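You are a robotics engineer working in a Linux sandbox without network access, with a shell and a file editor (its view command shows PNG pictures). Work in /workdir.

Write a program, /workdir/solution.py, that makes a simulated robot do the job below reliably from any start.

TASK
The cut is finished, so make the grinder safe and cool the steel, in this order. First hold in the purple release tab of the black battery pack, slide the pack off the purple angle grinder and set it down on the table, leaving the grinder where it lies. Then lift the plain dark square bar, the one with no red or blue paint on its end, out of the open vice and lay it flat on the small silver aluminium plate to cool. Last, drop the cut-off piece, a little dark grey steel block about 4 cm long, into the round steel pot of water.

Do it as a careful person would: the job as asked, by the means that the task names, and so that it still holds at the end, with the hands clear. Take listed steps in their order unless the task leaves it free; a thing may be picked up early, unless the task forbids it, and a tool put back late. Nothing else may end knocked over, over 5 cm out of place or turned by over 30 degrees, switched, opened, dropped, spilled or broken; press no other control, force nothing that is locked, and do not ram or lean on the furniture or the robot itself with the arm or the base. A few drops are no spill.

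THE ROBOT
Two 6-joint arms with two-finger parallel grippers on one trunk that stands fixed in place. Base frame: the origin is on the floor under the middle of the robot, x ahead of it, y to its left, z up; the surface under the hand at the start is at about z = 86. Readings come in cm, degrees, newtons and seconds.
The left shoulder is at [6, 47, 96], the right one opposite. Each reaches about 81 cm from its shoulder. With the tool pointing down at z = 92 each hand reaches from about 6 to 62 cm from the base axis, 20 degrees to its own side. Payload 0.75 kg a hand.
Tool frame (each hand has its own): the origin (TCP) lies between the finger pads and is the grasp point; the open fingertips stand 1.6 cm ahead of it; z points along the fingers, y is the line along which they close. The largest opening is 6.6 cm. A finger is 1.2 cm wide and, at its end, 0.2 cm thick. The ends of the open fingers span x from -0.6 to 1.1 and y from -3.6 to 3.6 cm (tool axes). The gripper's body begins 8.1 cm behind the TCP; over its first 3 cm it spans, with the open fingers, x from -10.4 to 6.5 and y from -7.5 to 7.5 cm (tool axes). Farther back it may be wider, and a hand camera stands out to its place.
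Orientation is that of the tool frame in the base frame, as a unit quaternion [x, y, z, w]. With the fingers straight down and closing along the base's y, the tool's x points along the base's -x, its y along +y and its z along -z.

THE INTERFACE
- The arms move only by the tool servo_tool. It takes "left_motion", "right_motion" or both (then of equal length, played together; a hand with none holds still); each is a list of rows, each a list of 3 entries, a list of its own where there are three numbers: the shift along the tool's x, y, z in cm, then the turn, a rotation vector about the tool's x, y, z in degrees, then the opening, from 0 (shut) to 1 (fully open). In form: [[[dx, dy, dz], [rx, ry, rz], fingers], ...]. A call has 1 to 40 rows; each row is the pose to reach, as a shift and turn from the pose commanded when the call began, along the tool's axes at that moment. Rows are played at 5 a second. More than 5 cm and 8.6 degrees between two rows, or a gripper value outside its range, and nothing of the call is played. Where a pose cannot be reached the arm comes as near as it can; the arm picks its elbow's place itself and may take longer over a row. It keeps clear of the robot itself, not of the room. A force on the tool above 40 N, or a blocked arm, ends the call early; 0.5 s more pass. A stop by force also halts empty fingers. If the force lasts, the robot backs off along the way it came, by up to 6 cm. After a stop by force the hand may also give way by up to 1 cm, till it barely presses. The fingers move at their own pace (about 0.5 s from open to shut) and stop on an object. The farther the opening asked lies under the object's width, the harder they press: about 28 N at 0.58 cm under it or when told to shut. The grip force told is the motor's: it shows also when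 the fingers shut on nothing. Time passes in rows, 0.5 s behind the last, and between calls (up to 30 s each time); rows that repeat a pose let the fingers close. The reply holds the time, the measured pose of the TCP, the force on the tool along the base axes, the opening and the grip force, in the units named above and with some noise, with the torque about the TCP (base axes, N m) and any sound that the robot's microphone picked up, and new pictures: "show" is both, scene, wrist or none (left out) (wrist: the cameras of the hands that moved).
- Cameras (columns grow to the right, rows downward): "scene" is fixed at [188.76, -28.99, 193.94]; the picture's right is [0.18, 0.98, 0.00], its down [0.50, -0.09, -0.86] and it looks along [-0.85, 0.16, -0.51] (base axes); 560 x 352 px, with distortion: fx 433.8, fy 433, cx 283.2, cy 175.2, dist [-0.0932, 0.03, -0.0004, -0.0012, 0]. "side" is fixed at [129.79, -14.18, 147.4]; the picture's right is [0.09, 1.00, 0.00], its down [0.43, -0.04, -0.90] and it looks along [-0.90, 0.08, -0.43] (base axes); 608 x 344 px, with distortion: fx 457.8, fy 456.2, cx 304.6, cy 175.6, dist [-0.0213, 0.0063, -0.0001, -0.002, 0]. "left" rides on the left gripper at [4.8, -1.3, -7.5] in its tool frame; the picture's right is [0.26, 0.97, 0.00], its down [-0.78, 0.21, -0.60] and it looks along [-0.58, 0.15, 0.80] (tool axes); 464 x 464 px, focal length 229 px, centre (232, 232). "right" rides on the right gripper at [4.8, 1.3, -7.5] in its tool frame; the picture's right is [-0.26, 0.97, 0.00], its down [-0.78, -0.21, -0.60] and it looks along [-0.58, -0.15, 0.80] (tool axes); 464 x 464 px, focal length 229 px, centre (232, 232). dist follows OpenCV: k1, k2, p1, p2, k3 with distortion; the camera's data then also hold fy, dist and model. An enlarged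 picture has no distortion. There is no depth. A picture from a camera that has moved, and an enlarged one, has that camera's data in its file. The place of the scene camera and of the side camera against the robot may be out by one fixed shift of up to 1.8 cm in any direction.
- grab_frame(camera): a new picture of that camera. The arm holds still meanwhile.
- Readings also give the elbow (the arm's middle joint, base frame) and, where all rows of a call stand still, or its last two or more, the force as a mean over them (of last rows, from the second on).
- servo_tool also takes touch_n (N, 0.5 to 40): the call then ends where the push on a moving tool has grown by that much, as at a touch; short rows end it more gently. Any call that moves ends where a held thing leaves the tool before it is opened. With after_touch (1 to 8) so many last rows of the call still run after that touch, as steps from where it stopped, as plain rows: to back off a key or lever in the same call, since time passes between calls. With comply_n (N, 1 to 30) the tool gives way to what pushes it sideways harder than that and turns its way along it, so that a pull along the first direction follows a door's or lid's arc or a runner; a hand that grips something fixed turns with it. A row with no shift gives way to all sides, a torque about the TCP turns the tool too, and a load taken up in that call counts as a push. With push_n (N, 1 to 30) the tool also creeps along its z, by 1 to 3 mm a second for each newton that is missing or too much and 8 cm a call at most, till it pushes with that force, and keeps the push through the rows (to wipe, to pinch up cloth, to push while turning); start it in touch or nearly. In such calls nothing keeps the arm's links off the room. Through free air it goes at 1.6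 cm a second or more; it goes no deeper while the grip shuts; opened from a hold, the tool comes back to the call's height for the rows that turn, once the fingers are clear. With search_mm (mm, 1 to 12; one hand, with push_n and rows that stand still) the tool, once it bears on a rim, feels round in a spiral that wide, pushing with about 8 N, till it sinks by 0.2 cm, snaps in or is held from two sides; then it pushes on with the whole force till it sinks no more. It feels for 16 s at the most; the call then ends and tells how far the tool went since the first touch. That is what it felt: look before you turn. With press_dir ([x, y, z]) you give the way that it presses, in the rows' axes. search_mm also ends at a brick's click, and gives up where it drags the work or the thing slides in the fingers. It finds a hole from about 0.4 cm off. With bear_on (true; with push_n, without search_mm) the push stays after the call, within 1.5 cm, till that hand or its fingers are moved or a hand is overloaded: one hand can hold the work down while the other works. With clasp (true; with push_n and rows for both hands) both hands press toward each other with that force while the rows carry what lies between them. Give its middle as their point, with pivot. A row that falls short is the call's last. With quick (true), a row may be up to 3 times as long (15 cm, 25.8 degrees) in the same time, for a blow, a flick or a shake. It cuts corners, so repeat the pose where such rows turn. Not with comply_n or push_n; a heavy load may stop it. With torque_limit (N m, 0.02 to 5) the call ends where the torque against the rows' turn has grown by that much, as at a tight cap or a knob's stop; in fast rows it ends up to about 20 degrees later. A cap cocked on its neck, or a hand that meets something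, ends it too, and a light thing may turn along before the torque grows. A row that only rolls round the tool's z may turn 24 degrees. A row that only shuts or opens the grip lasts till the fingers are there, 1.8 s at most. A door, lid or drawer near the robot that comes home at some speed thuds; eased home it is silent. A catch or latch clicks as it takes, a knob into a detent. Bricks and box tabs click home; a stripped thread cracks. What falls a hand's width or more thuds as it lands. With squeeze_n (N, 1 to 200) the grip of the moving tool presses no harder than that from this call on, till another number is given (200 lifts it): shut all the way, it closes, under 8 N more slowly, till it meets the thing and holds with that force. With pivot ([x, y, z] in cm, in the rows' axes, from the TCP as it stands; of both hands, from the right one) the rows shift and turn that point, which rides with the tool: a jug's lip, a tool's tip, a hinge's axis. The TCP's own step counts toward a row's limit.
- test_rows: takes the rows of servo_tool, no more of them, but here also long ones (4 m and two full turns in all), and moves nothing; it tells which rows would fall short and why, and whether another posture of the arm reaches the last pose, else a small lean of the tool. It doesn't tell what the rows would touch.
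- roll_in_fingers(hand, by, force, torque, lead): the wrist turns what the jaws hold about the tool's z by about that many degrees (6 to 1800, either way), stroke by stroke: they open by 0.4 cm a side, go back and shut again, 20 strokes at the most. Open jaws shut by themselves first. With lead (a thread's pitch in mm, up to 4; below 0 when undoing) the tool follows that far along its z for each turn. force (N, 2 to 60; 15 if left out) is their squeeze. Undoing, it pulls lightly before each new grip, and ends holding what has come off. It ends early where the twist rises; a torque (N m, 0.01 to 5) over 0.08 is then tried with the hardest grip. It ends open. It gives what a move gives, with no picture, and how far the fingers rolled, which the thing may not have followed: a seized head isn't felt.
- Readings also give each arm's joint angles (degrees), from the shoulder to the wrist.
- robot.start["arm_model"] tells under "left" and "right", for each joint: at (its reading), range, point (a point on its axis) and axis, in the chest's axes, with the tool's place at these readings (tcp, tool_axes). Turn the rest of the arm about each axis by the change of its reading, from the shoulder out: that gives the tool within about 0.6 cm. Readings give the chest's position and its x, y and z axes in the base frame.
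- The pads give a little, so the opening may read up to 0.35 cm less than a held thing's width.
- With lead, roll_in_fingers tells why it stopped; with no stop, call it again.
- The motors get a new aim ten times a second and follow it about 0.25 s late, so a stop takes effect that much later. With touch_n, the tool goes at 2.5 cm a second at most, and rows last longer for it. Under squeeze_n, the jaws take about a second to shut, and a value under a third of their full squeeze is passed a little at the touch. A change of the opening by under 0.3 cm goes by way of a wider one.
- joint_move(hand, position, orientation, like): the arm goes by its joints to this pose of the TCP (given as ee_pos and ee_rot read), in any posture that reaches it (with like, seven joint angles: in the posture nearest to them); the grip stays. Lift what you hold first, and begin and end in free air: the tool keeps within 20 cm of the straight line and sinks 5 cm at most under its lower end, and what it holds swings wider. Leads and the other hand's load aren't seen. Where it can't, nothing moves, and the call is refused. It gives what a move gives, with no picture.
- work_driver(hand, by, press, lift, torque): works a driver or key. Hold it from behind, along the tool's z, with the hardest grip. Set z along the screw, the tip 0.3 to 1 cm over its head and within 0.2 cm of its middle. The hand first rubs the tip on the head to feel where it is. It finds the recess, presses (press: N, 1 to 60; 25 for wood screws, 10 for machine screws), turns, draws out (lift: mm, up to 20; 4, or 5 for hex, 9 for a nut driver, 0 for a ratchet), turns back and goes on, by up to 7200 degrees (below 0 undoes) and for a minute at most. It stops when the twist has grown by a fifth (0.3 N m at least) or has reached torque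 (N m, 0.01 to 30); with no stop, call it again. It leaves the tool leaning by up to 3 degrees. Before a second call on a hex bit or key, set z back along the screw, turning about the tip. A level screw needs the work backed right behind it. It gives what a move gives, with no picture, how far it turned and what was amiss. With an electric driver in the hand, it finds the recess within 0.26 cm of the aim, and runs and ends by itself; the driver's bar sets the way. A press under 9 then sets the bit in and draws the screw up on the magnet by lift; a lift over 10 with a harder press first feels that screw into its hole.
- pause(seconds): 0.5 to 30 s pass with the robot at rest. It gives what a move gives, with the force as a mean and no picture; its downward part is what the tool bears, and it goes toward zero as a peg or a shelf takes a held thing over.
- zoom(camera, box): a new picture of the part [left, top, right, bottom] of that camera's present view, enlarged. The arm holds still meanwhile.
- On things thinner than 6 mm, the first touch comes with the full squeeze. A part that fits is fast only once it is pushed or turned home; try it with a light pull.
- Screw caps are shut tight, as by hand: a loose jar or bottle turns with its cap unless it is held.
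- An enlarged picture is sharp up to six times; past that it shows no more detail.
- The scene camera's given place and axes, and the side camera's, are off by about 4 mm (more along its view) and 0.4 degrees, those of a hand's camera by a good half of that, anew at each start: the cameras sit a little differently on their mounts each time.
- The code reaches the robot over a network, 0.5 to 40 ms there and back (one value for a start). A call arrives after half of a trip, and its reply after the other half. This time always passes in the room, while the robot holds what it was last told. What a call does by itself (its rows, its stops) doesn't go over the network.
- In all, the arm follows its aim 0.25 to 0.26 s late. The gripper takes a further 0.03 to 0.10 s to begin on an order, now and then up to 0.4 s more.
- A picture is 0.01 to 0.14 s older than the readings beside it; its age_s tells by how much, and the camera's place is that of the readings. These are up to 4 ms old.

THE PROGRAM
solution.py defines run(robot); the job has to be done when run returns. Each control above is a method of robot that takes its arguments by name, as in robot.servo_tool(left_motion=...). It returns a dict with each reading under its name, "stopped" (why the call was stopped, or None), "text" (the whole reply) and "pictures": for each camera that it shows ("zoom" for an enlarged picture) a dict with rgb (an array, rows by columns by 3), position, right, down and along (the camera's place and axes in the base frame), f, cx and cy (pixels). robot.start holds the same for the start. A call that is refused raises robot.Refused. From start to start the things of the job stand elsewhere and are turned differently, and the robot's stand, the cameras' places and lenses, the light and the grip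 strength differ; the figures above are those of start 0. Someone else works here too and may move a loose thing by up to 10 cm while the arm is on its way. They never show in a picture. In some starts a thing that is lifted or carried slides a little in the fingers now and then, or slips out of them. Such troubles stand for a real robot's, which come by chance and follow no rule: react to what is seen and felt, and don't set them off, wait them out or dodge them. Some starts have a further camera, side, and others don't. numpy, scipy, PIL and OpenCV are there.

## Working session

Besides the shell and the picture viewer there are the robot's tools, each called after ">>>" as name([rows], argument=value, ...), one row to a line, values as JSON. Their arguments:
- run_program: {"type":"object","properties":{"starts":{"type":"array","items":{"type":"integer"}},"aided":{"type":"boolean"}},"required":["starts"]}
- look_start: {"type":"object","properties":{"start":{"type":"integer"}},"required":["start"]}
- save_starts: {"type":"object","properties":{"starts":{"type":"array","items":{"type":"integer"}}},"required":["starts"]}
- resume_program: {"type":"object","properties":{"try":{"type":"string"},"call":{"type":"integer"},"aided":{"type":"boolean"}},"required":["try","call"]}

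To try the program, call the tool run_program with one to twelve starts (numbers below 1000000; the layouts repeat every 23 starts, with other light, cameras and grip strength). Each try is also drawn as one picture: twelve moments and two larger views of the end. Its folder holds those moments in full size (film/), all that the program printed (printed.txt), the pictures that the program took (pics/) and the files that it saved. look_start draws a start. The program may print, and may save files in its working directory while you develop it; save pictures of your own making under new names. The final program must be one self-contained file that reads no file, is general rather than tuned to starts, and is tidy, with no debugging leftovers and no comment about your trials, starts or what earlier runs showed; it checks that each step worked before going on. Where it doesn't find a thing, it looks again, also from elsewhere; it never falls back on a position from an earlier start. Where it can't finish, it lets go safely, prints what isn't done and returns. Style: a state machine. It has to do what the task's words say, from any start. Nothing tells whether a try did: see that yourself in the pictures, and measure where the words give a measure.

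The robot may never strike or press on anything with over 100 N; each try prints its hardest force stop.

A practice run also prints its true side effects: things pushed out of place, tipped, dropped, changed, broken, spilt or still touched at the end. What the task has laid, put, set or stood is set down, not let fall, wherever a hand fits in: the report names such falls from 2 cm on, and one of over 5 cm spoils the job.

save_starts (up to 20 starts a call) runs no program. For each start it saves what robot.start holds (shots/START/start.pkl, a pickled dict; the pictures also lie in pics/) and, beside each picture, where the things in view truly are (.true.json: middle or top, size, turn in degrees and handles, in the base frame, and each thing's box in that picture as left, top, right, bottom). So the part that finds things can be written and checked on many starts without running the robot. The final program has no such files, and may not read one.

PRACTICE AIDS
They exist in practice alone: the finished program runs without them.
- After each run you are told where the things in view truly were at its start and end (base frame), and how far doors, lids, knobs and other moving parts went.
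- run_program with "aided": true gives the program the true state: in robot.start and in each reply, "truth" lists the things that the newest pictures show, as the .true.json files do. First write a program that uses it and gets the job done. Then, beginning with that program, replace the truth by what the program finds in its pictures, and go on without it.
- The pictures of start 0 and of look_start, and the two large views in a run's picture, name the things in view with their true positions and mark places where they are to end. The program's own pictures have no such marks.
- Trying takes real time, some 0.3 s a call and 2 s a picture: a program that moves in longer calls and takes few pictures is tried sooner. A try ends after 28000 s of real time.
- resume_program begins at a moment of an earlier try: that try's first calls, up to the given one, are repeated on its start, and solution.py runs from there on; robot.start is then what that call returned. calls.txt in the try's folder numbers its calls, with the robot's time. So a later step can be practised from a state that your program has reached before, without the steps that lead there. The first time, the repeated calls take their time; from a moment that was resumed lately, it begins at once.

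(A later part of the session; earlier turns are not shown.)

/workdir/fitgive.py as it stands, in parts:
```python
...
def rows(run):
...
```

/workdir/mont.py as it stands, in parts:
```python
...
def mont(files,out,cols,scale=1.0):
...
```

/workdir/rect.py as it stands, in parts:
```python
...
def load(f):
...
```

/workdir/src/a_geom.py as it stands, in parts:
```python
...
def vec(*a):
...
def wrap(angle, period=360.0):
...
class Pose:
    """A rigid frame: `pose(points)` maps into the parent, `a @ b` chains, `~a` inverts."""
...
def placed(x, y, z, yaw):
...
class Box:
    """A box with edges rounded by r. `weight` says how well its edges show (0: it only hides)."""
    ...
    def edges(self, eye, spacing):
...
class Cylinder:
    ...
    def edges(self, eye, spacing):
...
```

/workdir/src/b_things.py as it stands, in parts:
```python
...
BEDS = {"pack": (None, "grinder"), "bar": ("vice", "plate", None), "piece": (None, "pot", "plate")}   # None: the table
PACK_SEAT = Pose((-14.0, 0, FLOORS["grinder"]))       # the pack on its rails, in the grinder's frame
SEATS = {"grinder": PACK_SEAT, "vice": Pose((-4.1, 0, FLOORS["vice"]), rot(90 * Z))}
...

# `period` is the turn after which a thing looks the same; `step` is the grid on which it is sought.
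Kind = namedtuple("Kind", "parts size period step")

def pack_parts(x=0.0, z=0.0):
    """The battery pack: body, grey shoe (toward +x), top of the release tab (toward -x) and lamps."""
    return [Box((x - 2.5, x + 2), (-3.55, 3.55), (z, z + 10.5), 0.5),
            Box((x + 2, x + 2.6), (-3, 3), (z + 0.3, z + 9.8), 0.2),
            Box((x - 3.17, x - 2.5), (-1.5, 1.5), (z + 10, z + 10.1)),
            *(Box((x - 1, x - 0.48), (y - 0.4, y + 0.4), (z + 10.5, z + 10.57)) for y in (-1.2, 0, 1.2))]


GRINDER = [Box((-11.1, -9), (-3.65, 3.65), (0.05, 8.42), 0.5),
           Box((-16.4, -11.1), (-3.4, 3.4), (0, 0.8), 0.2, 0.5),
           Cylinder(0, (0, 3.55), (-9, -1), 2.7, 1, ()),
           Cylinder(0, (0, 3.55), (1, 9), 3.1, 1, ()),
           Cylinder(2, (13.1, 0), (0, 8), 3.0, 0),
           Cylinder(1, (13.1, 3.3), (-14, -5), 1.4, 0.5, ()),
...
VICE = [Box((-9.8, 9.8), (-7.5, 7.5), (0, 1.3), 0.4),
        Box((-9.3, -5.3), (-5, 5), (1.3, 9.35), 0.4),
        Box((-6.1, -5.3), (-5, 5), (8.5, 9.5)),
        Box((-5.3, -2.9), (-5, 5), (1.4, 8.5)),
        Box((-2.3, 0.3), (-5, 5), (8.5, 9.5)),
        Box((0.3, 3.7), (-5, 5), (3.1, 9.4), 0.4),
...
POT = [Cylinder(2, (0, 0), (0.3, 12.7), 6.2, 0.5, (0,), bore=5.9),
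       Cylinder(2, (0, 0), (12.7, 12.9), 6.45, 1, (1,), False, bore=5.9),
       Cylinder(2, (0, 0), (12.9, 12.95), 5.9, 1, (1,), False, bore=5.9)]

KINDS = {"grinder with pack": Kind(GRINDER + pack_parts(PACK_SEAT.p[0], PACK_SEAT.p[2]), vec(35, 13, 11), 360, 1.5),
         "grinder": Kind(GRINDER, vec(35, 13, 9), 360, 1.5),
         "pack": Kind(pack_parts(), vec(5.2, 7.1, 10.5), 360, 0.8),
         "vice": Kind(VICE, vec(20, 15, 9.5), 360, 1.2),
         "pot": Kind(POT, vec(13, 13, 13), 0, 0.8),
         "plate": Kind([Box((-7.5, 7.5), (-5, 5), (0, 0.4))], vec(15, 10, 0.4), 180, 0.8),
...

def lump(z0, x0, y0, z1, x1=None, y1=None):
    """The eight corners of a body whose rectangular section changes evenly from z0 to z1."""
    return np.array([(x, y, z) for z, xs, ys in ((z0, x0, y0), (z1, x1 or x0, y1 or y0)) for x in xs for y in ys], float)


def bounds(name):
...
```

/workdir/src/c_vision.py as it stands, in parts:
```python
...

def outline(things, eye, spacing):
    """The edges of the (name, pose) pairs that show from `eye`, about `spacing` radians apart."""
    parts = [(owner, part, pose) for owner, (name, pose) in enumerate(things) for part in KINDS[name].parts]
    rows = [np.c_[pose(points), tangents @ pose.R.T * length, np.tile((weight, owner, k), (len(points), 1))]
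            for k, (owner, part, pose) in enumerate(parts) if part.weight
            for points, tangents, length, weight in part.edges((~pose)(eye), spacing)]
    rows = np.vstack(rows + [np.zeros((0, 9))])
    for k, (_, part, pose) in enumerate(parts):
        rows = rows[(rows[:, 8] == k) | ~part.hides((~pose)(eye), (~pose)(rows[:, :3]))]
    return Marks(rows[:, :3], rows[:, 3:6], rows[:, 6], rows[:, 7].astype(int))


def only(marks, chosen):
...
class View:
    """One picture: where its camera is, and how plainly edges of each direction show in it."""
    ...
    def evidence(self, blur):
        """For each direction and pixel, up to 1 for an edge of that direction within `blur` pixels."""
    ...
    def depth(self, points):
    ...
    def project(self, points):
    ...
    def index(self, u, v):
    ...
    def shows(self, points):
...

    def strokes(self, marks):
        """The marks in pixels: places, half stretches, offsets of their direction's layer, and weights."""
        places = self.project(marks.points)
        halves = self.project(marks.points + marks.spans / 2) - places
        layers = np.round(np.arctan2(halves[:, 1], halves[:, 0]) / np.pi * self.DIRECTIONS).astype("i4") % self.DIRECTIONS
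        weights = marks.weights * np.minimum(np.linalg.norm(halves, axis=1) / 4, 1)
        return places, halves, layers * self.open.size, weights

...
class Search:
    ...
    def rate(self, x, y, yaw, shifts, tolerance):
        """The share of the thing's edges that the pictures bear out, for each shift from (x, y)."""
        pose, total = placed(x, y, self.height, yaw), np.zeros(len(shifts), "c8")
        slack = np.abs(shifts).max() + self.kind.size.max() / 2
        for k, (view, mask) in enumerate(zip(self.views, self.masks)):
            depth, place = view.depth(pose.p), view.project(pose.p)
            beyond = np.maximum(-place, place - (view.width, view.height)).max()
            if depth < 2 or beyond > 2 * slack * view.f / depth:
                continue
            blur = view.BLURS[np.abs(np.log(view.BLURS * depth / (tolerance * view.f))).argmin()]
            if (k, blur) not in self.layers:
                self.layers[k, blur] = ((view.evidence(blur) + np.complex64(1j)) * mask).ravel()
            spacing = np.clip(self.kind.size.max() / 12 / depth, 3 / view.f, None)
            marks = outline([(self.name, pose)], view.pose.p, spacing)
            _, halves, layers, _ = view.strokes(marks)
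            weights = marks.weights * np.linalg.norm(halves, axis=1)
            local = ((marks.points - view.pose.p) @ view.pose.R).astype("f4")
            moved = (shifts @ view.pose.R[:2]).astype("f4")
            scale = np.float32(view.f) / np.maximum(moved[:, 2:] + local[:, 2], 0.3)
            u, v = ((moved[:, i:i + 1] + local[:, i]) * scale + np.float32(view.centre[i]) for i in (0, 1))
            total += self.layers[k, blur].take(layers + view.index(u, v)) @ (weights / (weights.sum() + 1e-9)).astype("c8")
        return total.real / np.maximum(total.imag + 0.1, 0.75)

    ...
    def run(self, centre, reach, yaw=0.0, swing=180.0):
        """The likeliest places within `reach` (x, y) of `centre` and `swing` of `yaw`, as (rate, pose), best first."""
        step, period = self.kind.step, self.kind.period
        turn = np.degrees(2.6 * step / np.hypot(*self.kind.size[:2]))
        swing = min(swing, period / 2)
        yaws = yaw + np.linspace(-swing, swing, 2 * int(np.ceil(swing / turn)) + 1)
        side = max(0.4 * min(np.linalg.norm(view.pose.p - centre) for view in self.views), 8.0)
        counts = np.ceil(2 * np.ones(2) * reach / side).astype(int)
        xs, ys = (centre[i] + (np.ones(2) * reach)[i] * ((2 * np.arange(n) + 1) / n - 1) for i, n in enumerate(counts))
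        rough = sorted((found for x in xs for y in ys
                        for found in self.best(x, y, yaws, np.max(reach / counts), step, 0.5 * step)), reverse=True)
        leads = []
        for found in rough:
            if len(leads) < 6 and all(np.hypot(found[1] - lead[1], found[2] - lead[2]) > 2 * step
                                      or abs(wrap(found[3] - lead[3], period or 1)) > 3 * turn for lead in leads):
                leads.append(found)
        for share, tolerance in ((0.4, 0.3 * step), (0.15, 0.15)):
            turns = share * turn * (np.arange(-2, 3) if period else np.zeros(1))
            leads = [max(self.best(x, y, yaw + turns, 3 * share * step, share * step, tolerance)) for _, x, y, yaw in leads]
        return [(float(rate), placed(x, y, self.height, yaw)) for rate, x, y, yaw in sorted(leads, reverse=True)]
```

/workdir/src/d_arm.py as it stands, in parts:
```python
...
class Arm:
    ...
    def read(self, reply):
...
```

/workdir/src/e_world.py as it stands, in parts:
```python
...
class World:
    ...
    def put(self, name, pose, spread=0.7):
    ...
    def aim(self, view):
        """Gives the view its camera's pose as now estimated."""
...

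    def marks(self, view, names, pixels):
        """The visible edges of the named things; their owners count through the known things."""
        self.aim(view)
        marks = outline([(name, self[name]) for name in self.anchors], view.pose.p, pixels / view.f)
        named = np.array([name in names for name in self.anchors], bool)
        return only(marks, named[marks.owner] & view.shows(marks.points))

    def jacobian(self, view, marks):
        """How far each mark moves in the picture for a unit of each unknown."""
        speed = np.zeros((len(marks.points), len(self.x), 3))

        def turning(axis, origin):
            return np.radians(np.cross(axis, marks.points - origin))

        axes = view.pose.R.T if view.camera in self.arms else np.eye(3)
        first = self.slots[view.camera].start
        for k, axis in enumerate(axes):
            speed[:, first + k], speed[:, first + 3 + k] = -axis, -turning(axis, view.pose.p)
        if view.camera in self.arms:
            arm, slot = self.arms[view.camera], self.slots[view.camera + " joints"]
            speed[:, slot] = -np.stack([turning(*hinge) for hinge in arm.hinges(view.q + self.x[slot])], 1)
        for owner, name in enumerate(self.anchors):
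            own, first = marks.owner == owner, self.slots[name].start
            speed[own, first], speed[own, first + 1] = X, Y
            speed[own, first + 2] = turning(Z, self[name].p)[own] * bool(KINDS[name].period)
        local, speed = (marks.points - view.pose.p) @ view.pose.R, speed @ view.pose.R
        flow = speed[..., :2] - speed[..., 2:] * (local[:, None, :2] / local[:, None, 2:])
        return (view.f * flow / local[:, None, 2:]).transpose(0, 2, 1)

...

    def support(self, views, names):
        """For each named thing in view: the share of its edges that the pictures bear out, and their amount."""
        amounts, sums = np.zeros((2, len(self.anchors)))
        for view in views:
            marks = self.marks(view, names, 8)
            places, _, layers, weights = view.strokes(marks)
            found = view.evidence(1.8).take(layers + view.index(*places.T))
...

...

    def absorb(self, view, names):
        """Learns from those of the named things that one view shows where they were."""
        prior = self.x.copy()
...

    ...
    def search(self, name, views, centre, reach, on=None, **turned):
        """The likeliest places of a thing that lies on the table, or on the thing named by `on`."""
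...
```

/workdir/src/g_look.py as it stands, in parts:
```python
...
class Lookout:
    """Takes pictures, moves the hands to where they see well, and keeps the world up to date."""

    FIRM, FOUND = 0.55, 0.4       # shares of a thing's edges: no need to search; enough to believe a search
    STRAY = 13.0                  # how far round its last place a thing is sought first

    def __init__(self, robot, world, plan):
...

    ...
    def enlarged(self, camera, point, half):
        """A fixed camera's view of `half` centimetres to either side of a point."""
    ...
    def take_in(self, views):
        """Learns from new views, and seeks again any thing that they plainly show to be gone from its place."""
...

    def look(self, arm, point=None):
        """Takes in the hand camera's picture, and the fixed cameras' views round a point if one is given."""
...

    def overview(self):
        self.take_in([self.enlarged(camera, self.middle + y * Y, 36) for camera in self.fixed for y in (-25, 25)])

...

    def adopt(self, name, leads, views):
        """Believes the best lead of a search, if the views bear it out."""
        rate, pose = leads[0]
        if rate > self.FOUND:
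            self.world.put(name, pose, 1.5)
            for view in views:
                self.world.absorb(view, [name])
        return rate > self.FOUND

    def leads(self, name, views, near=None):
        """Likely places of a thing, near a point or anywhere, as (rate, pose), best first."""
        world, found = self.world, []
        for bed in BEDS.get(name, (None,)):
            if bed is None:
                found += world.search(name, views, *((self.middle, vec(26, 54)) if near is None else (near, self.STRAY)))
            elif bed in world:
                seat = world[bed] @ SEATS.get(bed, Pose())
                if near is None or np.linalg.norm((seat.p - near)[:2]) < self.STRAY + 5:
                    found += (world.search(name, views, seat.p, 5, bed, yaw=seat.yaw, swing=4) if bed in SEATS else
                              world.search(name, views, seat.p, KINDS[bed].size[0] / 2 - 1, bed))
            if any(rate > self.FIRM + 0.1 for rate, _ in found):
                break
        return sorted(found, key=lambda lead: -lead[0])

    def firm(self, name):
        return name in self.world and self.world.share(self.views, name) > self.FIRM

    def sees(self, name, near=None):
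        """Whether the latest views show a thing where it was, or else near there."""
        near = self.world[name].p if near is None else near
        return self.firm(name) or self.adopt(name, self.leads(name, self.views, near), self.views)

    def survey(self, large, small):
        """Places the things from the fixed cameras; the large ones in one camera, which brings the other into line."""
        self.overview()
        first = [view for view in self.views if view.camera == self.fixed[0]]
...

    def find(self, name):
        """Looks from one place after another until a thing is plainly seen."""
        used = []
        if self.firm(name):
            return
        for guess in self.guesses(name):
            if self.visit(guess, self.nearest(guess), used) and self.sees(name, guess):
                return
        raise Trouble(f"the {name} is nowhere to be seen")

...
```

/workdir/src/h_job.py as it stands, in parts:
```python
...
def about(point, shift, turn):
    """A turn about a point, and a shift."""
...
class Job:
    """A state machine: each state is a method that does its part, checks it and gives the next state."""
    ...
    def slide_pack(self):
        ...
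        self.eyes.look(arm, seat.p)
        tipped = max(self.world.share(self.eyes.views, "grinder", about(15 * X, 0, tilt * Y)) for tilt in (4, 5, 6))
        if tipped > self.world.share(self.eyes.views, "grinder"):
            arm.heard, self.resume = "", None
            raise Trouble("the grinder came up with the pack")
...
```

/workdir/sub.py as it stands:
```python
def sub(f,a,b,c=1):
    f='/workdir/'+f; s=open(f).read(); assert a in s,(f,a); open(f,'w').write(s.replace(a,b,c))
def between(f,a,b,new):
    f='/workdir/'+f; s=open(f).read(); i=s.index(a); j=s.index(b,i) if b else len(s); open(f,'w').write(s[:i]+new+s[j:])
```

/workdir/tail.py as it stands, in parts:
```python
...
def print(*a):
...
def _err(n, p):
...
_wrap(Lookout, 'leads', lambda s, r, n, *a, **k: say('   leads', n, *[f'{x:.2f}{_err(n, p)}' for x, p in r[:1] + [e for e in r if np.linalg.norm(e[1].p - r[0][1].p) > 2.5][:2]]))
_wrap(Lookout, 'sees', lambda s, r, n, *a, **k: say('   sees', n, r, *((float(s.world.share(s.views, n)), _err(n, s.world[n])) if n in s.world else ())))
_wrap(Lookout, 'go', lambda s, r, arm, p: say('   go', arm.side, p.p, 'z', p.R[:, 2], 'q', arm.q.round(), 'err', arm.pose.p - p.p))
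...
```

```bash
cd /workdir; python brief.py 024; sed -n '/== free_pack/,$p' runs/024_start1/out.txt | cut -c1-190
```

```text
024_start1 F30 survey:0 find_pack:4 grip_pack:8 (17 click) free_pack:17 (19 pop) slide_pack:19 set_pack:24 check_pack:34 find_bar:38 grip_bar:48 lay_bar:56 check_bar:75 find_piece:83 grip_piece:83 drop_piece:92 check_piece:109 finish:116 [END t 369]
== free_pack call 17 t 107
      line 18 [ 38.72 -30.43  95.93] err [-0.3   0.26  0.63] [ 0.21 -0.7  -0.12] F [-24.1  -7.2   8.5] w 5.46
   ! 19 None pop
      line 19 [ 38.83 -30.42  96.06] err [-0.2   0.3   0.66] [ 0.63 -0.63 -0.3 ] F [-24.5  -4.5  14.8] w 5.58
== slide_pack call 19 t 109
      line 20 [ 38.02 -30.43  99.48] err [ 0.08  0.01 -0.79] [-0.76  0.74 -0.07] F [  5.8   2.5 -10.6] w 5.52
   held [('battery ', [38.2, -30.7, 94.1], 0)]
   view 9 call 23 scene vice 0.83/161 pot 0.81/17 bar 0.90/46 grind 0.80/90
   view 10 call 23 side vice 0.80/295 pot 0.79/102 bar 0.77/44 grind 0.51/69
   view 11 call 23 right vice 0.86/68 pot 0.68/43 bar 0.89/25 plate 0.74/22 grind 0.79/13 [ 0.36  0.06  0.03  1.01  0.08 -2.94] 0.37
      line 24 [ 38.02 -30.43 105.98] err [-0.09 -0.    0.07] [-0.21  0.35 -0.11] F [  1.1   1.4 -14.3] w 5.48
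== set_pack call 24 t 136
      line 25 [ 38.87 -43.96 106.05] err [-0.04 -0.08  0.1 ] [-0.04 -0.21 -0.12] F [14.3  0.4 -3.1] w 5.48
      line 26 [ 38.87 -43.96  98.63] err [-0.09  0.02  0.18] [ 0.31 -0.38  0.03] F [0.5 0.6 1.3] w 5.48
   held [('battery ', [38.9, -44.5, 94.3], 1)]
      line 27 [ 38.87 -43.96  96.63] err [-0.26 -0.1  -0.11] [-0.05  0.09 -0.04] F [ 0.6 -0.8  2. ] w 5.48
      line 28 [ 38.61 -44.06  96.17] err [-0.17 -0.03 -0.26] [-0.24  0.18 -0.04] F [ 1.4 -0.4  1. ] w 5.48
      line 29 [ 38.61 -44.06  95.82] err [-0.13 -0.02 -0.08] [-0.24  0.08 -0.05] F [ 4.2  0.2 10.9] w 5.49
      line 30 [ 38.61 -44.06  95.47] err [-0.07 -0.02  0.21] [-0.22 -0.32 -0.15] F [ 9.7  1.1 17.7] w 5.43
      line 31 [ 38.61 -44.06  95.12] err [ 0.04 -0.01  0.56] [-0.15 -0.91 -0.06] F [ 8.5  0.2 20.6] w 5.42
      grip 6.60 6.60
      line 34 [ 39.29 -44.03 100.43] err [-0.11 -0.06  0.18] [-0.06 -0.21 -0.02] F [ 1.1  0.  -7.9] w 6.60
   let go
== check_pack call 34 t 150
   go right [ 38.76 -47.68 106.28] z [ 0.  0. -1.] q [ -1.  -6.  96.  -1.  90. -88.] err [-0.08  0.21  0.29]
   view 12 call 38 scene grind 0.65/129 pack 0.85/95
   view 13 call 38 side vice 0.81/272 pot 0.75/130 bar 0.83/50 grind 0.53/87 pack 0.78/61
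   view 14 call 38 right vice 0.69/118 pot 0.92/52 bar 0.68/20 plate 0.65/19 grind 0.76/46 pack 0.84/75 [-0.11  0.33 -0.38  0.55  0.1  -3.24] 0.35
   firm pack True 0.83 [-0.17  0.02  0.27]
   sees pack True 0.83 [-0.17  0.02  0.27]
   firm grinder True 0.63 [-0.57  0.15  0.14]
== find_bar call 38 t 158
   firm plate False 0.42 [-0.13  0.29  0.13]
   go left [ 42.61  28.59 103.85] z [ 0.34  0.   -0.94] q [ 31.  -1.  98. -11.  66.  34.] err [-0.04  0.04 -0.27]
   view 15 call 43 scene vice 0.82/6 bar 0.70/4 plate 0.96/75
   view 16 call 43 side vice 0.80/113 pot 0.92/8 bar 0.62/3 plate 0.89/82 piece 0.89/16
   view 17 call 43 left plate 0.95/64 [ 0.76 -0.48 -0.31 -0.24 -1.03  1.17] 0.93
   firm plate True 0.93 [-0.03  0.28  0.15]
   sees plate True 0.93 [-0.03  0.28  0.15]
   firm bar False 0.12 [-0.06  0.13 -0.03]
   go left [ 42.38   1.58 112.3 ] z [ 0.32 -0.56 -0.77] q [ 48.  21.  59.   9.  62. 166.] err [ 0.11 -0.23  0.03]
   view 18 call 48 scene vice 0.82/265 pot 0.83/74 bar 0.88/85 plate 0.77/4 piece 0.77/14 grind 0.86/45
   view 19 call 48 side vice 0.79/264 pot 0.82/104 bar 0.73/37 piece 0.89/20 grind 0.59/105 pack 0.75/46
   view 20 call 48 left vice 0.76/176 pot 0.86/49 bar 0.95/52 piece 0.75/12 grind 0.76/44 pack 0.71/42 [ 0.4  -0.47  0.07  0.21 -1.99  0.57] 0.36
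   firm bar True 0.87 [ 0.1  -0.04 -0.15]
   sees bar True 0.87 [ 0.1  -0.04 -0.15]
== grip_bar call 48 t 184
   grip ('left', array([6.  , 0.  , 1.35]), array([-0.57,  0.  , -0.82]), array([-0.82,  0.  ,  0.57]), np.float64(3.4000000000000004))
   go left [ 47.73   2.48 101.59] z [-0.   -0.57 -0.82] q [ 38.  39.  48.  28.  74. 124.] err [ 0.17 -0.01 -0.3 ]
   view 21 call 50 left vice 0.83/174 pot 0.60/38 bar 0.89/64 plate 1.03/10 [ 0.1  -0.37  0.33  0.36 -2.41  0.5 ] 0.37
   firm bar True 0.89 [ 0.2  -0.12 -0.21]
   sees bar True 0.89 [ 0.2  -0.12 -0.21]
      line 51 [47.82  0.1  98.31] err [-0.05 -0.21 -0.23] [ 0.19  0.15 -0.22] F [-14.2  12.6  -1.9] w 3.39
      line 52 [47.82  0.1  98.31] err [-0.01 -0.22 -0.38] [-0.09  0.56  0.22] F [10.4 -8.7 -3.1] w 3.39
      line 53 [47.82  0.1  98.31] err [0.04 0.1  0.23] [-0.19 -0.32 -0.18] F [ 22.8 -19.8   2.1] w 3.39
      line 54 [47.82 -1.62 95.85] err [-0.07  0.01  0.16] [-0.2  -0.21 -0.03] F [-19.4  19.2  -2.8] w 3.39
      grip 0 1.19
      line 56 [48.06 -1.52 98.59] err [ 0.03  0.04 -0.93] [ 0.61  0.29 -0.2 ] F [-22.   18.4  -9.1] w 1.19
   held [('square s', [47.6, -7.4, 96.6], 2)]
== lay_bar call 56 t 216
   firm plate False 0.35 [ 0.35  0.02 -0.05]
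   raised 6.00
   go left [ 51.54  31.45 106.26] z [ 0.17 -0.3  -0.94] q [ 13.  15.  73.  14.  81. 131.] err [-0.01 -0.12 -0.44]
   view 22 call 61 scene vice 0.81/7 plate 0.96/70
   view 23 call 61 side vice 0.80/89 pot 0.91/11 plate 0.92/82 piece 0.87/16
   view 24 call 61 left plate 1.00/23 piece 0.92/11 [ 0.14 -0.35  0.22 -0.03 -2.53  0.34] 0.41
   firm plate True 0.95 [ 0.36 -0.06 -0.02]
   sees plate True 0.95 [ 0.36 -0.06 -0.02]
   go left [49.75 33.03 94.75] z [ 0.35 -0.46 -0.82] q [  7.  10. 108.  37.  46. 111.] err [ 0.08 -0.02 -0.57]
   view 25 call 65 scene vice 0.81/7 plate 0.96/73
   view 26 call 65 side vice 0.78/45 pot 0.89/3 plate 0.91/82 piece 0.84/16
   view 27 call 65 left plate 0.97/45 [-0.15 -0.34  0.41  0.02 -2.93  0.12] 0.45
   firm plate True 0.94 [ 0.44 -0.08 -0.04]
   sees plate True 0.94 [ 0.44 -0.08 -0.04]
      line 66 [49.83 33.01 90.75] err [ 0.05 -0.15  0.36] [-0.06 -0.24 -0.3 ] F [2.1 1.1 4.8] w 1.19
   held [('square s', [52.8, 28.1, 90.2], 2)]
      line 67 [49.83 33.01 88.75] err [-0.01 -0.18  0.04] [-0.37 -0.05  0.09] F [1.8 0.2 5. ] w 1.19
      line 68 [49.82 32.83 88.44] err [0.05 0.   0.  ] [-0.06 -0.23  0.12] F [2.7 0.  5.4] w 1.19
      line 69 [49.82 32.83 88.09] err [-0.   -0.02 -0.02] [-0.12 -0.25  0.02] F [1.5 1.4 5.2] w 1.19
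      line 70 [49.82 32.83 87.74] err [ 0.06 -0.01  0.24] [-0.25 -0.47  0.35] F [1.  2.4 5.4] w 1.19
      line 71 [49.82 32.83 87.39] err [ 0.16 -0.02  0.49] [-0.28 -0.71  0.36] F [-4.3  1.3 11.1] w 1.19
      line 72 [49.82 32.83 87.04] err [ 0.27 -0.08  0.76] [-0.52 -1.1   0.41] F [-2.2  1.6 13.4] w 1.19
      grip 3.40 3.37
      line 75 [48.41 35.16 91.82] err [-0.12  0.06 -0.08] [ 0.26 -0.12  0.27] F [12.3 -2.7 -6.1] w 3.38
   let go
== check_bar call 75 t 252
   go left [ 52.09  31.02 106.66] z [ 0.17 -0.3  -0.94] q [ 13.  16.  70.  14.  84. 133.] err [-0.04  0.04  0.17]
   view 28 call 79 scene vice 0.78/7 plate 0.51/69 bar 0.83/62
   view 29 call 79 side vice 0.81/114 pot 0.90/11 plate 0.50/73 piece 0.86/16 bar 0.91/74
   view 30 call 79 left plate 0.63/33 piece 1.00/12 bar 0.96/61 [-0.12 -0.33  0.42  0.25 -2.8   0.1 ] 0.39
   firm bar True 0.90 [ 0.49 -0.07 -0.05]
   sees bar True 0.90 [ 0.49 -0.07 -0.05]
   firm plate False 0.53 [ 0.68  0.4  -2.11]
   go left [ 51.67  31.33 106.26] z [ 0.17 -0.3  -0.94] q [ 13.  15.  72.  15.  82. 132.] err [-0.19 -0.08 -0.1 ]
   view 31 call 83 scene vice 0.77/7 plate 0.53/70 bar 0.83/62
   view 32 call 83 side vice 0.81/111 pot 0.91/11 plate 0.53/73 piece 0.90/16 bar 0.90/74
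   view 33 call 83 left plate 0.54/37 piece 0.93/12 bar 0.97/64 [-0.11 -0.37  0.42  0.24 -2.77  0.12] 0.38
   firm plate False 0.53 [ 0.67  0.39 -2.16]
   leads plate 0.86[ 0.48  0.08 -0.43] 0.40[ 2.92 -2.95 -0.43] 0.36[  0.08  -3.48 -89.77]
   sees plate True 0.90 [ 0.48 -0.02 -0.06]
== find_piece call 83 t 274
   firm piece True 0.91 [ 0.3  -0.08 -0.6 ]
== grip_piece call 83 t 275
   grip ('left', array([0.  , 0.  , 1.85]), array([ 0.,  0., -1.]), array([-1.,  0.,  0.]), np.float64(3.4000000000000004))
   go left [31.1   9.92 94.85] z [ 0.  0. -1.] q [56. 20. 85. -0. 78.  7.] err [-0.02  0.15 -0.1 ]
   view 34 call 86 left vice 0.80/135 plate 0.26/9 piece 0.92/26 grind -0.04/5 [ 0.36 -0.1   0.17  0.52 -2.7   0.17] 0.36
   firm piece True 0.92 [ 0.45 -0.12 -0.67]
   sees piece True 0.92 [ 0.45 -0.12 -0.67]
      line 87 [31.25  9.88 90.85] err [-0.1   0.11 -0.17] [ 0.18  0.14 -0.36] F [ 0.9 -1.9  6.5] w 3.38
      line 88 [31.25  9.88 90.85] err [-0.02  0.18 -0.25] [ 0.42 -0.04 -0.17] F [-5.8  7.7 -2. ] w 3.38
      line 89 [31.25  9.88 90.85] err [ 0.09 -0.08  0.09] [-0.12  0.05  0.17] F [-3.9  2.7 -4.9] w 3.38
      line 90 [31.25  9.88 87.85] err [-0.04 -0.15 -0.05] [ 0.12 -0.12 -0.25] F [ 2.1 -1.9  6. ] w 3.38
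      grip 0 1.11
      line 92 [31.19  9.71 90.26] err [-0.03 -0.1  -0.16] [ 0.  -0.  -0.5] F [-0.9 -0.6 -9.1] w 1.11
   held [('steel sa', [30.6, 9.8, 88.9], 0)]
== drop_piece call 92 t 298
   firm pot False 0.00 [ 0.4  -0.18  0.  ]
   go right [ 33.4  -15.15 111.07] z [ 0.  0. -1.] q [ 50.  14.  62.  -1. 104. -37.] err [0.12 0.21 0.14]
   view 35 call 99 scene vice 0.82/282 pot 0.79/91 grind 0.85/52
   view 36 call 99 side vice 0.81/246 pot 0.82/77 plate 0.81/2 grind 0.58/51 pack 0.87/7
   view 37 call 99 right vice 0.83/128 pot 0.92/90 plate 0.68/26 grind 0.63/2 bar 0.71/25 [-0.5   0.63 -0.86  0.76 -0.31 -3.27] 0.32
   firm pot True 0.84 [ 0.47 -0.14  0.  ]
   sees pot True 0.84 [ 0.47 -0.14  0.  ]
   go left [ 31.46  -6.66 104.43] z [ 0.29 -0.5  -0.82] q [66. 25. 64. -5. 58.  7.] err [-0.   -0.39  0.43]
   view 38 call 106 scene vice 0.83/282 pot 0.78/91 grind 0.85/52
   view 39 call 106 side vice 0.81/246 pot 0.80/77 plate 0.86/2 grind 0.58/51 pack 0.87/7
   view 40 call 106 left vice 0.80/148 pot 0.69/102 grind -0.10/2 pack 0.32/20 [ 0.26 -0.15  0.07  0.45 -2.67  0.1 ] 0.30
   firm pot True 0.75 [ 0.47 -0.09  0.  ]
   sees pot True 0.75 [ 0.47 -0.09  0.  ]
      line 107 [ 33.47 -10.09  98.7 ] err [-0.34 -0.48  0.24] [-0.47 -0.09 -0.39] F [-8.8 20.7 -3.2] w 1.11
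   held [('steel sa', [32.9, -11.1, 97.8], 33)]
      grip 2.40 2.40
      line 109 [ 31.86  -7.99 103.14] err [0.33 0.09 0.26] [-0.24 -0.22  0.18] F [  8.1 -15.8  -0.4] w 2.40
   let go
== check_piece call 109 t 346
   go right [ 33.47 -15.06 111.07] z [ 0.  0. -1.] q [ 50.  14.  62.  -1. 104. -37.] err [0.17 0.13 0.03]
   view 41 call 116 scene vice 0.82/282 pot 0.78/91 grind 0.84/52
   view 42 call 116 side vice 0.81/246 pot 0.81/77 plate 0.87/2 grind 0.59/51 pack 0.88/7
   view 43 call 116 right vice 0.77/124 pot 0.91/87 plate 0.68/26 grind 0.81/6 bar 0.69/28 piece 0.76/13 [-0.45  0.67 -0.9   0.73 -0.32 -3.17] 0.31
   firm piece True 0.76 [0.45 0.37 1.34]
   sees piece True 0.76 [0.45 0.37 1.34]
== finish call 116 t 363
END t 369
```

```bash
cd /workdir; cat > off.py <<'E'
"""Offline replay of logged pictures."""
import pickle,sys,os,glob,time
exec(''.join(open('/workdir/src/'+f).read() for f in sorted(os.listdir('/workdir/src')) if f.endswith('.py')))
np.set_printoptions(precision=2,suppress=True,linewidth=200)
def unpack(r):
    r=dict(r); r['pictures']={k:dict(p,rgb=cv2.imdecode(p['rgb'],1)) for k,p in r.get('pictures',{}).items()}; return r
class Replay:
    Refused=type('Refused',(Exception,),{})
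    def __init__(s,run,side=True):
        s.log=pickle.load(open(glob.glob(f'/workdir/runs/{run}*')[0]+'/log.pkl','rb')); s.start=unpack(s.log[0][2]); s.i=0
        s.T={t['name']:t for t in s.start.get('truth',[])}
        if not side: s.start['pictures'].pop('side',None)
    def __getattr__(s,n):
        def f(**k):
            s.i+=1
            while s.log[s.i][0]!=n or s.log[s.i][1].get('camera')!=k.get('camera'): s.i+=1
            s.T.update({t['name']:t for t in s.log[s.i][2].get('truth',[])})
            return unpack(s.log[s.i][2])
        return f
M={'bar':'square steel bar','plate':'aluminium coupon','piece':'steel sample','pot':'quench pot','pack':'battery pack'}
E
cat > t6.py <<'E'
from off import *
import off
def one(a):
    run,side=a
    rb=Replay(run,side); J=Job(rb); out=[]
    f=Lookout.leads
    def g(s,n,*a,**k):
        r=f(s,n,*a,**k); t=rb.T.get(M.get(n))
        if t:
            ok=[np.linalg.norm((p.p-t['centre'])[:2])<2.2 for _,p in r]
            out.append(f"{n} {max([x for (x,_),o in zip(r,ok) if o],default=0):.2f}/{max([x for (x,_),o in zip(r,ok) if not o],default=0):.2f}")
        else: out.append(f'{n[:7]} {r[0][0]:.2f}')
        return r
    Lookout.leads=g; t=time.time(); J.survey(); Lookout.leads=f
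    return f"{run} {len(J.eyes.fixed)} {time.time()-t:.0f}s "+'  '.join(out)
if __name__=='__main__':
    from multiprocessing import Pool
    runs=[os.path.basename(d) for a in sys.argv[1:] for d in sorted(glob.glob(f'runs/{a}*'))]
    with Pool(os.cpu_count()) as p:
        for l in p.imap(one,[(r,s) for r in runs for s in (True,False)]): print(l,flush=True)
E
nproc; OMP_NUM_THREADS=1 OPENBLAS_NUM_THREADS=1 python t6.py 017 018
```

```text
2
017_start0 2 65s grinder 0.59  vice 0.64  pot 0.76/0.24  bar 0.82/0.00  plate 0.87/0.45  piece 0.73/0.48
017_start0 1 40s grinder 0.59  vice 0.64  pot 0.76/0.24  bar 0.75/0.00  plate 0.82/0.49  piece 0.75/0.49
018_start1 2 72s grinder 0.51  vice 0.65  pot 0.64/0.32  bar 0.75/0.00  plate 0.91/0.41  piece 0.49/0.57
018_start1 1 54s grinder 0.51  vice 0.65  pot 0.64/0.32  bar 0.75/0.70  plate 0.88/0.62  piece 0.00/0.58
018_start11 2 81s grinder 0.51  vice 0.65  pot 0.64/0.32  bar 0.75/0.00  plate 0.91/0.41  piece 0.49/0.57
018_start11 1 57s grinder 0.51  vice 0.65  pot 0.64/0.32  bar 0.75/0.70  plate 0.88/0.62  piece 0.00/0.58
018_start12 2 87s grinder 0.50  vice 0.65  pot 0.74/0.32  bar 0.77/0.00  plate 0.89/0.45  piece 0.69/0.60
018_start12 1 65s grinder 0.50  vice 0.65  pot 0.74/0.32  bar 0.76/0.73  plate 0.86/0.51  piece 0.67/0.70
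018_start14 2 53s grinder 0.63  vice 0.70  pot 0.71/0.20  bar 0.83/0.00  plate 0.94/0.42  piece 0.73/0.63
018_start14 1 47s grinder 0.63  vice 0.70  pot 0.71/0.20  bar 0.80/0.00  plate 0.88/0.57  piece 0.81/0.62
018_start21 2 54s grinder 0.57  vice 0.73  pot 0.70/0.17  bar 0.76/0.00  plate 0.89/0.54  piece 0.65/0.55
018_start21 1 43s grinder 0.57  vice 0.73  pot 0.70/0.17  bar 0.68/0.68  plate 0.87/0.54  piece 0.68/0.68
018_start3 2 47s grinder 0.61  vice 0.65  pot 0.67/0.26  bar 0.78/0.00  plate 0.93/0.45  piece 0.71/0.66
018_start3 1 37s grinder 0.61  vice 0.65  pot 0.67/0.26  bar 0.81/0.00  plate 0.93/0.54  piece 0.68/0.67
```

```bash
cd /workdir; sed -i "s#glob.glob(f'/workdir/runs/{run}\*')\[0\]#sorted(glob.glob(f'/workdir/runs/{run}*'))[0]#" off.py; cat > t7.py <<'E'
from off import *
from mont import mont
def one(a):
    run,side=a
    rb=Replay(run,side); J=Job(rb); rows=[]
    f=Lookout.leads
    def g(s,n,views,*a,**k):
        r=f(s,n,views,*a,**k); t=rb.T.get(M.get(n))
        if n=='piece':
            keep=[]
            for x,p in r:
                if all(np.linalg.norm(p.p-q.p)>2.5 for _,q in keep): keep.append((x,p))
            keep=keep[:5]+[(0,placed(*t['centre'][:2],86,t['yaw']))]*(6-len(keep[:5]))
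            for x,p in keep:
                v=max(views,key=lambda v:(v.shows(p.p[None])[0],v.f/v.depth(p.p)))
                u=v.project(p.p); im=cv2.resize(cv2.getRectSubPix(v.rgb,(60,45),tuple(map(float,u))),None,fx=4,fy=4,interpolation=cv2.INTER_CUBIC)[...,::-1].copy()
                for q in v.project(p(bounds('piece'))): cv2.circle(im,tuple(map(int,(q-u+(30,22.5))*4)),1,(0,255,255),-1)
                cv2.putText(im,f"{x:.2f} {'T' if np.linalg.norm((p.p-t['centre'])[:2])<2.2 else ''}",(3,15),0,.5,(0,0,255),1); rows.append(im)
        return r
    Lookout.leads=g; J.survey(); Lookout.leads=f
    return rows
if __name__=='__main__':
    from multiprocessing import Pool
    with Pool(2) as p: R=p.map(one,[(r,i%2==0) for i,r in enumerate(sys.argv[1:])])
    mont(sum(R,[]),'v/a.png',6)
E
OMP_NUM_THREADS=1 OPENBLAS_NUM_THREADS=1 python t7.py 018_start11 018_start12 018_start14 018_start21 018_start3 018_start1
```

```text
(no output)
```

View /workdir/v/a.png

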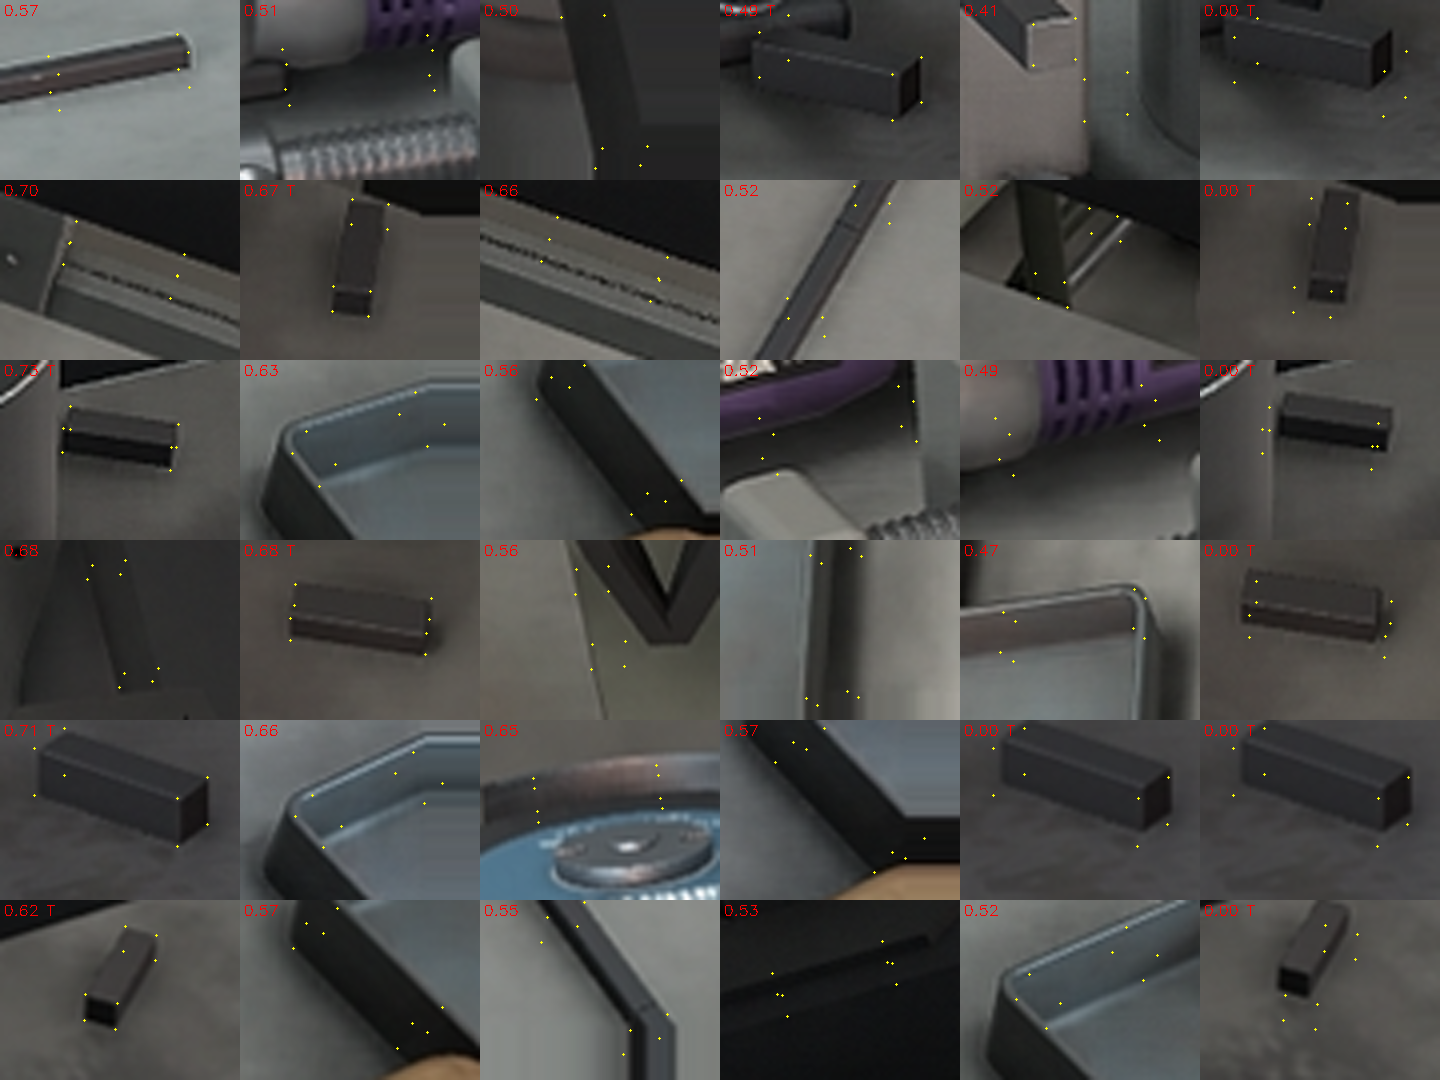

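```bash
cd /workdir; python - <<'E'
from sub import *
between('src/b_things.py','# `period`','\n\ndef pack_parts','''# `period` is the turn after which a thing looks the same; `step` is the grid on which it is sought;
# `proof` is the share of its edges that pictures must bear out for it to count as found.
Kind = namedtuple("Kind", "parts size period step proof")
''')
between('src/b_things.py','KINDS = {','\n\ndef lump','''KINDS = {"grinder with pack": Kind(GRINDER + pack_parts(*PACK_SEAT.p[::2]), vec(35, 13, 11), 360, 1.5, 0.42),
         "grinder": Kind(GRINDER, vec(35, 13, 9), 360, 1.5, 0.4),
         "pack": Kind(pack_parts(), vec(5.2, 7.1, 10.5), 360, 0.8, 0.55),
         "vice": Kind(VICE, vec(20, 15, 9.5), 360, 1.2, 0.48),
         "pot": Kind(POT, vec(13, 13, 13), 0, 0.8, 0.48),
         "plate": Kind([Box((-7.5, 7.5), (-5, 5), (0, 0.4))], vec(15, 10, 0.4), 180, 0.8, 0.62),
         "bar": Kind([Box((-11, 11), (-0.6, 0.6), (0, 1.2))], vec(22, 1.2, 1.2), 180, 0.6, 0.55),
         "piece": Kind([Box((-2, 2), (-0.6, 0.6), (0, 1.2))], vec(4, 1.2, 1.2), 180, 0.4, 0.48)}
''')
between('src/c_vision.py','def outline','    rows = np.vstack','''def outline(things, names, eye, spacing):
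    """The edges of the named ones among the things (name: pose) that show from `eye`, about `spacing` radians apart."""
    parts = [(owner, part, pose) for owner, (name, pose) in enumerate(things.items()) for part in KINDS[name].parts]
    rows = [np.c_[pose(points), tangents @ pose.R.T * length, np.tile((weight, owner, k), (len(points), 1))]
            for k, (owner, part, pose) in enumerate(parts) if part.weight and list(things)[owner] in names
            for points, tangents, length, weight in part.edges((~pose)(eye), spacing)]
''')
sub('src/c_vision.py','outline([(self.name, pose)], view.pose.p, spacing)','outline({self.name: pose}, [self.name], view.pose.p, spacing)')
sub('src/c_vision.py','''    def strokes(self, marks):''','''    def colourful(self, points):
        """Which of the points show in a strong colour."""
        hues = self.tones.reshape(-1, 3)[:, 1:]
        return np.linalg.norm(hues[self.index(*self.project(points).T)] - np.median(hues[::50], 0), axis=1) > 0.4

    def strokes(self, marks):''')
sub('src/c_vision.py','''        leads = []
        for found in rough:
            if len(leads) < 6 and all(np.hypot(found[1] - lead[1], found[2] - lead[2]) > 2 * step
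''','''        leads = []
        for found in rough:
            if len(leads) < 5 / step and all(np.hypot(found[1] - lead[1], found[2] - lead[2]) > 2.5
''')
sub('src/c_vision.py','''                                      or abs(wrap(found[3]''','''                                             or abs(wrap(found[3]''')
between('src/e_world.py','    def marks','    def jacobian','''    def marks(self, view, names, pixels, supposed=()):
        """The visible edges of the named things, where they are known or `supposed` to be."""
        self.aim(view)
        things = {name: self[name] for name in self.anchors} | dict(supposed)
        marks = outline(things, names, view.pose.p, pixels / view.f)
        return only(marks, view.shows(marks.points))

''')
between('src/e_world.py','    def support','    def absorb','''    def support(self, views, names, supposed=()):
        """For each named thing in view: the share of its edges that the pictures bear out, and their amount."""
        owners = list(self.anchors | dict(supposed))
        amounts, sums = np.zeros((2, len(owners)))
        for view in views:
            marks = self.marks(view, names, 8, supposed)
            places, _, layers, weights = view.strokes(marks)
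            found = view.evidence(1.8).take(layers + view.index(*places.T))
            np.add.at(amounts, marks.owner, weights)
            np.add.at(sums, marks.owner, weights * found)
        return {name: (total / amount, amount) for name, total, amount in zip(owners, sums, amounts) if amount > 1}

    def share(self, views, name, pose):
        """How well the views bear out a thing at that pose, from 0 to 1."""
        share, amount = self.support(views, [name], {name: pose}).get(name, (0, 0))
        return share * min(amount / (2 * KINDS[name].size[0]), 1)

    def suspicion(self, views, name, pose):
        """How much a would-be piece looks like a part of something longer, or a would-be bar like a painted one."""
        if name == "piece":
            return max(0.1, *(self.share(views, name, pose @ Pose(x * X)) for x in (-4.6, 4.6))) - 0.1
        for view in views if name == "bar" else ():
            along = (~pose)(self.marks(view, [name], 4, {name: pose}).points)[:, 0]
            for end in (along[along < -8], along[along > 8]):
                if len(end) > 3 and view.colourful(pose(0.95 * end[:, None] * X + 0.6 * Z)).mean() > 0.4:
                    return 1.0
        return 0.0

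''')
sub('src/g_look.py','''    FIRM, FOUND = 0.55, 0.4       # shares of a thing's edges: no need to search; enough to believe a search
    STRAY = 13.0                  # how far round its last place a thing is sought first
''','''    STRAY = 13.0      # how far round its last place a thing is sought first
''')
between('src/g_look.py','    def look(','    def overview','''    def around(self, point):
        return [self.enlarged(camera, point, 25) for camera in self.fixed]

    def look(self, arm, point=None):
        """Takes in the hand camera's picture, and the fixed cameras' views round a point if one is given."""
        views = [] if point is None else self.around(point)
        self.take_in(views + [View(arm.side, self.robot.grab_frame(camera=arm.side)["pictures"][arm.side])])

''')
between('src/g_look.py','    def adopt','    def sees','''    def adopt(self, name, leads, views):
        """Believes the best lead of a search, if the views bear it out."""
        rate, pose = leads[0]
        if rate > KINDS[name].proof:
            self.world.put(name, pose, 1.5)
            for view in views:
                self.world.absorb(view, [name])
        return rate > KINDS[name].proof

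    def leads(self, name, views, near=None):
        """Likely places of a thing, near a point or anywhere, as (rate, pose), best first."""
        world, leads = self.world, []
        for rank, bed in enumerate(bed for bed in BEDS.get(name, (None,)) if bed is None or bed in world):
            seat = bed and world[bed] @ SEATS.get(bed, Pose())
            if bed is None:
                found = world.search(name, views, *((self.middle, vec(26, 54)) if near is None else (near, self.STRAY)))
            elif near is not None and np.linalg.norm((seat.p - near)[:2]) > self.STRAY + 5:
                continue
            elif bed in SEATS:
                found = world.search(name, views, seat.p, 5, bed, yaw=seat.yaw, swing=4)
            else:
                found = world.search(name, views, seat.p, KINDS[bed].size[0] / 2 - 1, bed)
            leads += [(rate - world.suspicion(views, name, pose) - 0.03 * rank, pose) for rate, pose in found]
            if any(rate > KINDS[name].proof + 0.15 for rate, _ in leads):
                break
        return sorted(leads, key=lambda lead: -lead[0])

    def firm(self, name):
        """Whether the latest views plainly show a thing where it is thought to be."""
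        if name not in self.world:
            return False
        case = self.views, name, self.world[name]
        return self.world.share(*case) - self.world.suspicion(*case) > KINDS[name].proof + 0.1

''')
between('src/g_look.py','    def find(','        for guess in','''    def find(self, name):
        """Looks from one place after another until a thing is plainly seen."""
        if name in self.world and not self.firm(name):
            self.take_in(self.around(self.world[name].p))
        if self.firm(name):
            return
        used = []
''')
sub('src/h_job.py','''        tipped = max(self.world.share(self.eyes.views, "grinder", about(15 * X, 0, tilt * Y)) for tilt in (4, 5, 6))
        if tipped > self.world.share(self.eyes.views, "grinder"):
''','''        lying, *tipped = (self.world.share(self.eyes.views, "grinder", self.world["grinder"] @ about(15 * X, 0, tilt * Y))
                          for tilt in (0, 3, 4, 5, 6))
        if max(tipped) > lying + 0.05:
''')
sub('tail.py','float(s.world.share(s.views, n)), _err(n, s.world[n])) if','float(s.world.share(s.views, n, s.world[n])), _err(n, s.world[n])) if')
sub('tail.py','float(s.world.share(s.views, n)), _err','float(s.world.share(s.views, n, s.world[n])), float(s.world.suspicion(s.views, n, s.world[n])), _err')
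E
OMP_NUM_THREADS=1 OPENBLAS_NUM_THREADS=1 python t6.py 017 018
```

```text
017_start0 2 28s grinder 0.59  vice 0.64  pot 0.76/0.24  bar 0.82/0.00  plate 0.87/0.49  piece 0.73/0.38
017_start0 1 18s grinder 0.59  vice 0.64  pot 0.76/0.24  bar 0.75/0.00  plate 0.82/0.47  piece 0.75/0.46
018_start1 2 47s grinder 0.52  vice 0.67  pot 0.68/0.28  bar 0.74/0.00  plate 0.78/0.61  piece 0.64/0.47
018_start1 1 39s grinder 0.52  vice 0.67  pot 0.68/0.28  bar 0.80/0.00  plate 0.86/0.56  piece 0.62/0.46
018_start11 2 51s grinder 0.51  vice 0.65  pot 0.64/0.32  bar 0.75/0.00  plate 0.91/0.42  piece 0.49/0.42
018_start11 1 40s grinder 0.51  vice 0.65  pot 0.64/0.32  bar 0.75/0.00  plate 0.88/0.62  piece 0.40/0.58
018_start12 2 56s grinder 0.50  vice 0.65  pot 0.74/0.32  bar 0.77/0.00  plate 0.89/0.45  piece 0.69/0.50
018_start12 1 47s grinder 0.50  vice 0.65  pot 0.74/0.32  bar 0.76/0.71  plate 0.86/0.51  piece 0.60/0.52
018_start14 2 62s grinder 0.63  vice 0.70  pot 0.71/0.20  bar 0.83/0.00  plate 0.94/0.42  piece 0.73/0.63
018_start14 1 46s grinder 0.63  vice 0.70  pot 0.71/0.20  bar 0.80/0.00  plate 0.88/0.57  piece 0.81/0.62
018_start21 2 56s grinder 0.57  vice 0.73  pot 0.70/0.17  bar 0.76/0.00  plate 0.89/0.54  piece 0.65/0.36
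018_start21 1 53s grinder 0.57  vice 0.73  pot 0.70/0.17  bar 0.68/0.68  plate 0.87/0.54  piece 0.65/0.58
018_start3 2 64s grinder 0.61  vice 0.65  pot 0.67/0.26  bar 0.78/0.00  plate 0.93/0.45  piece 0.71/0.66
018_start3 1 45s grinder 0.61  vice 0.65  pot 0.67/0.26  bar 0.81/0.00  plate 0.93/0.54  piece 0.68/0.67
```

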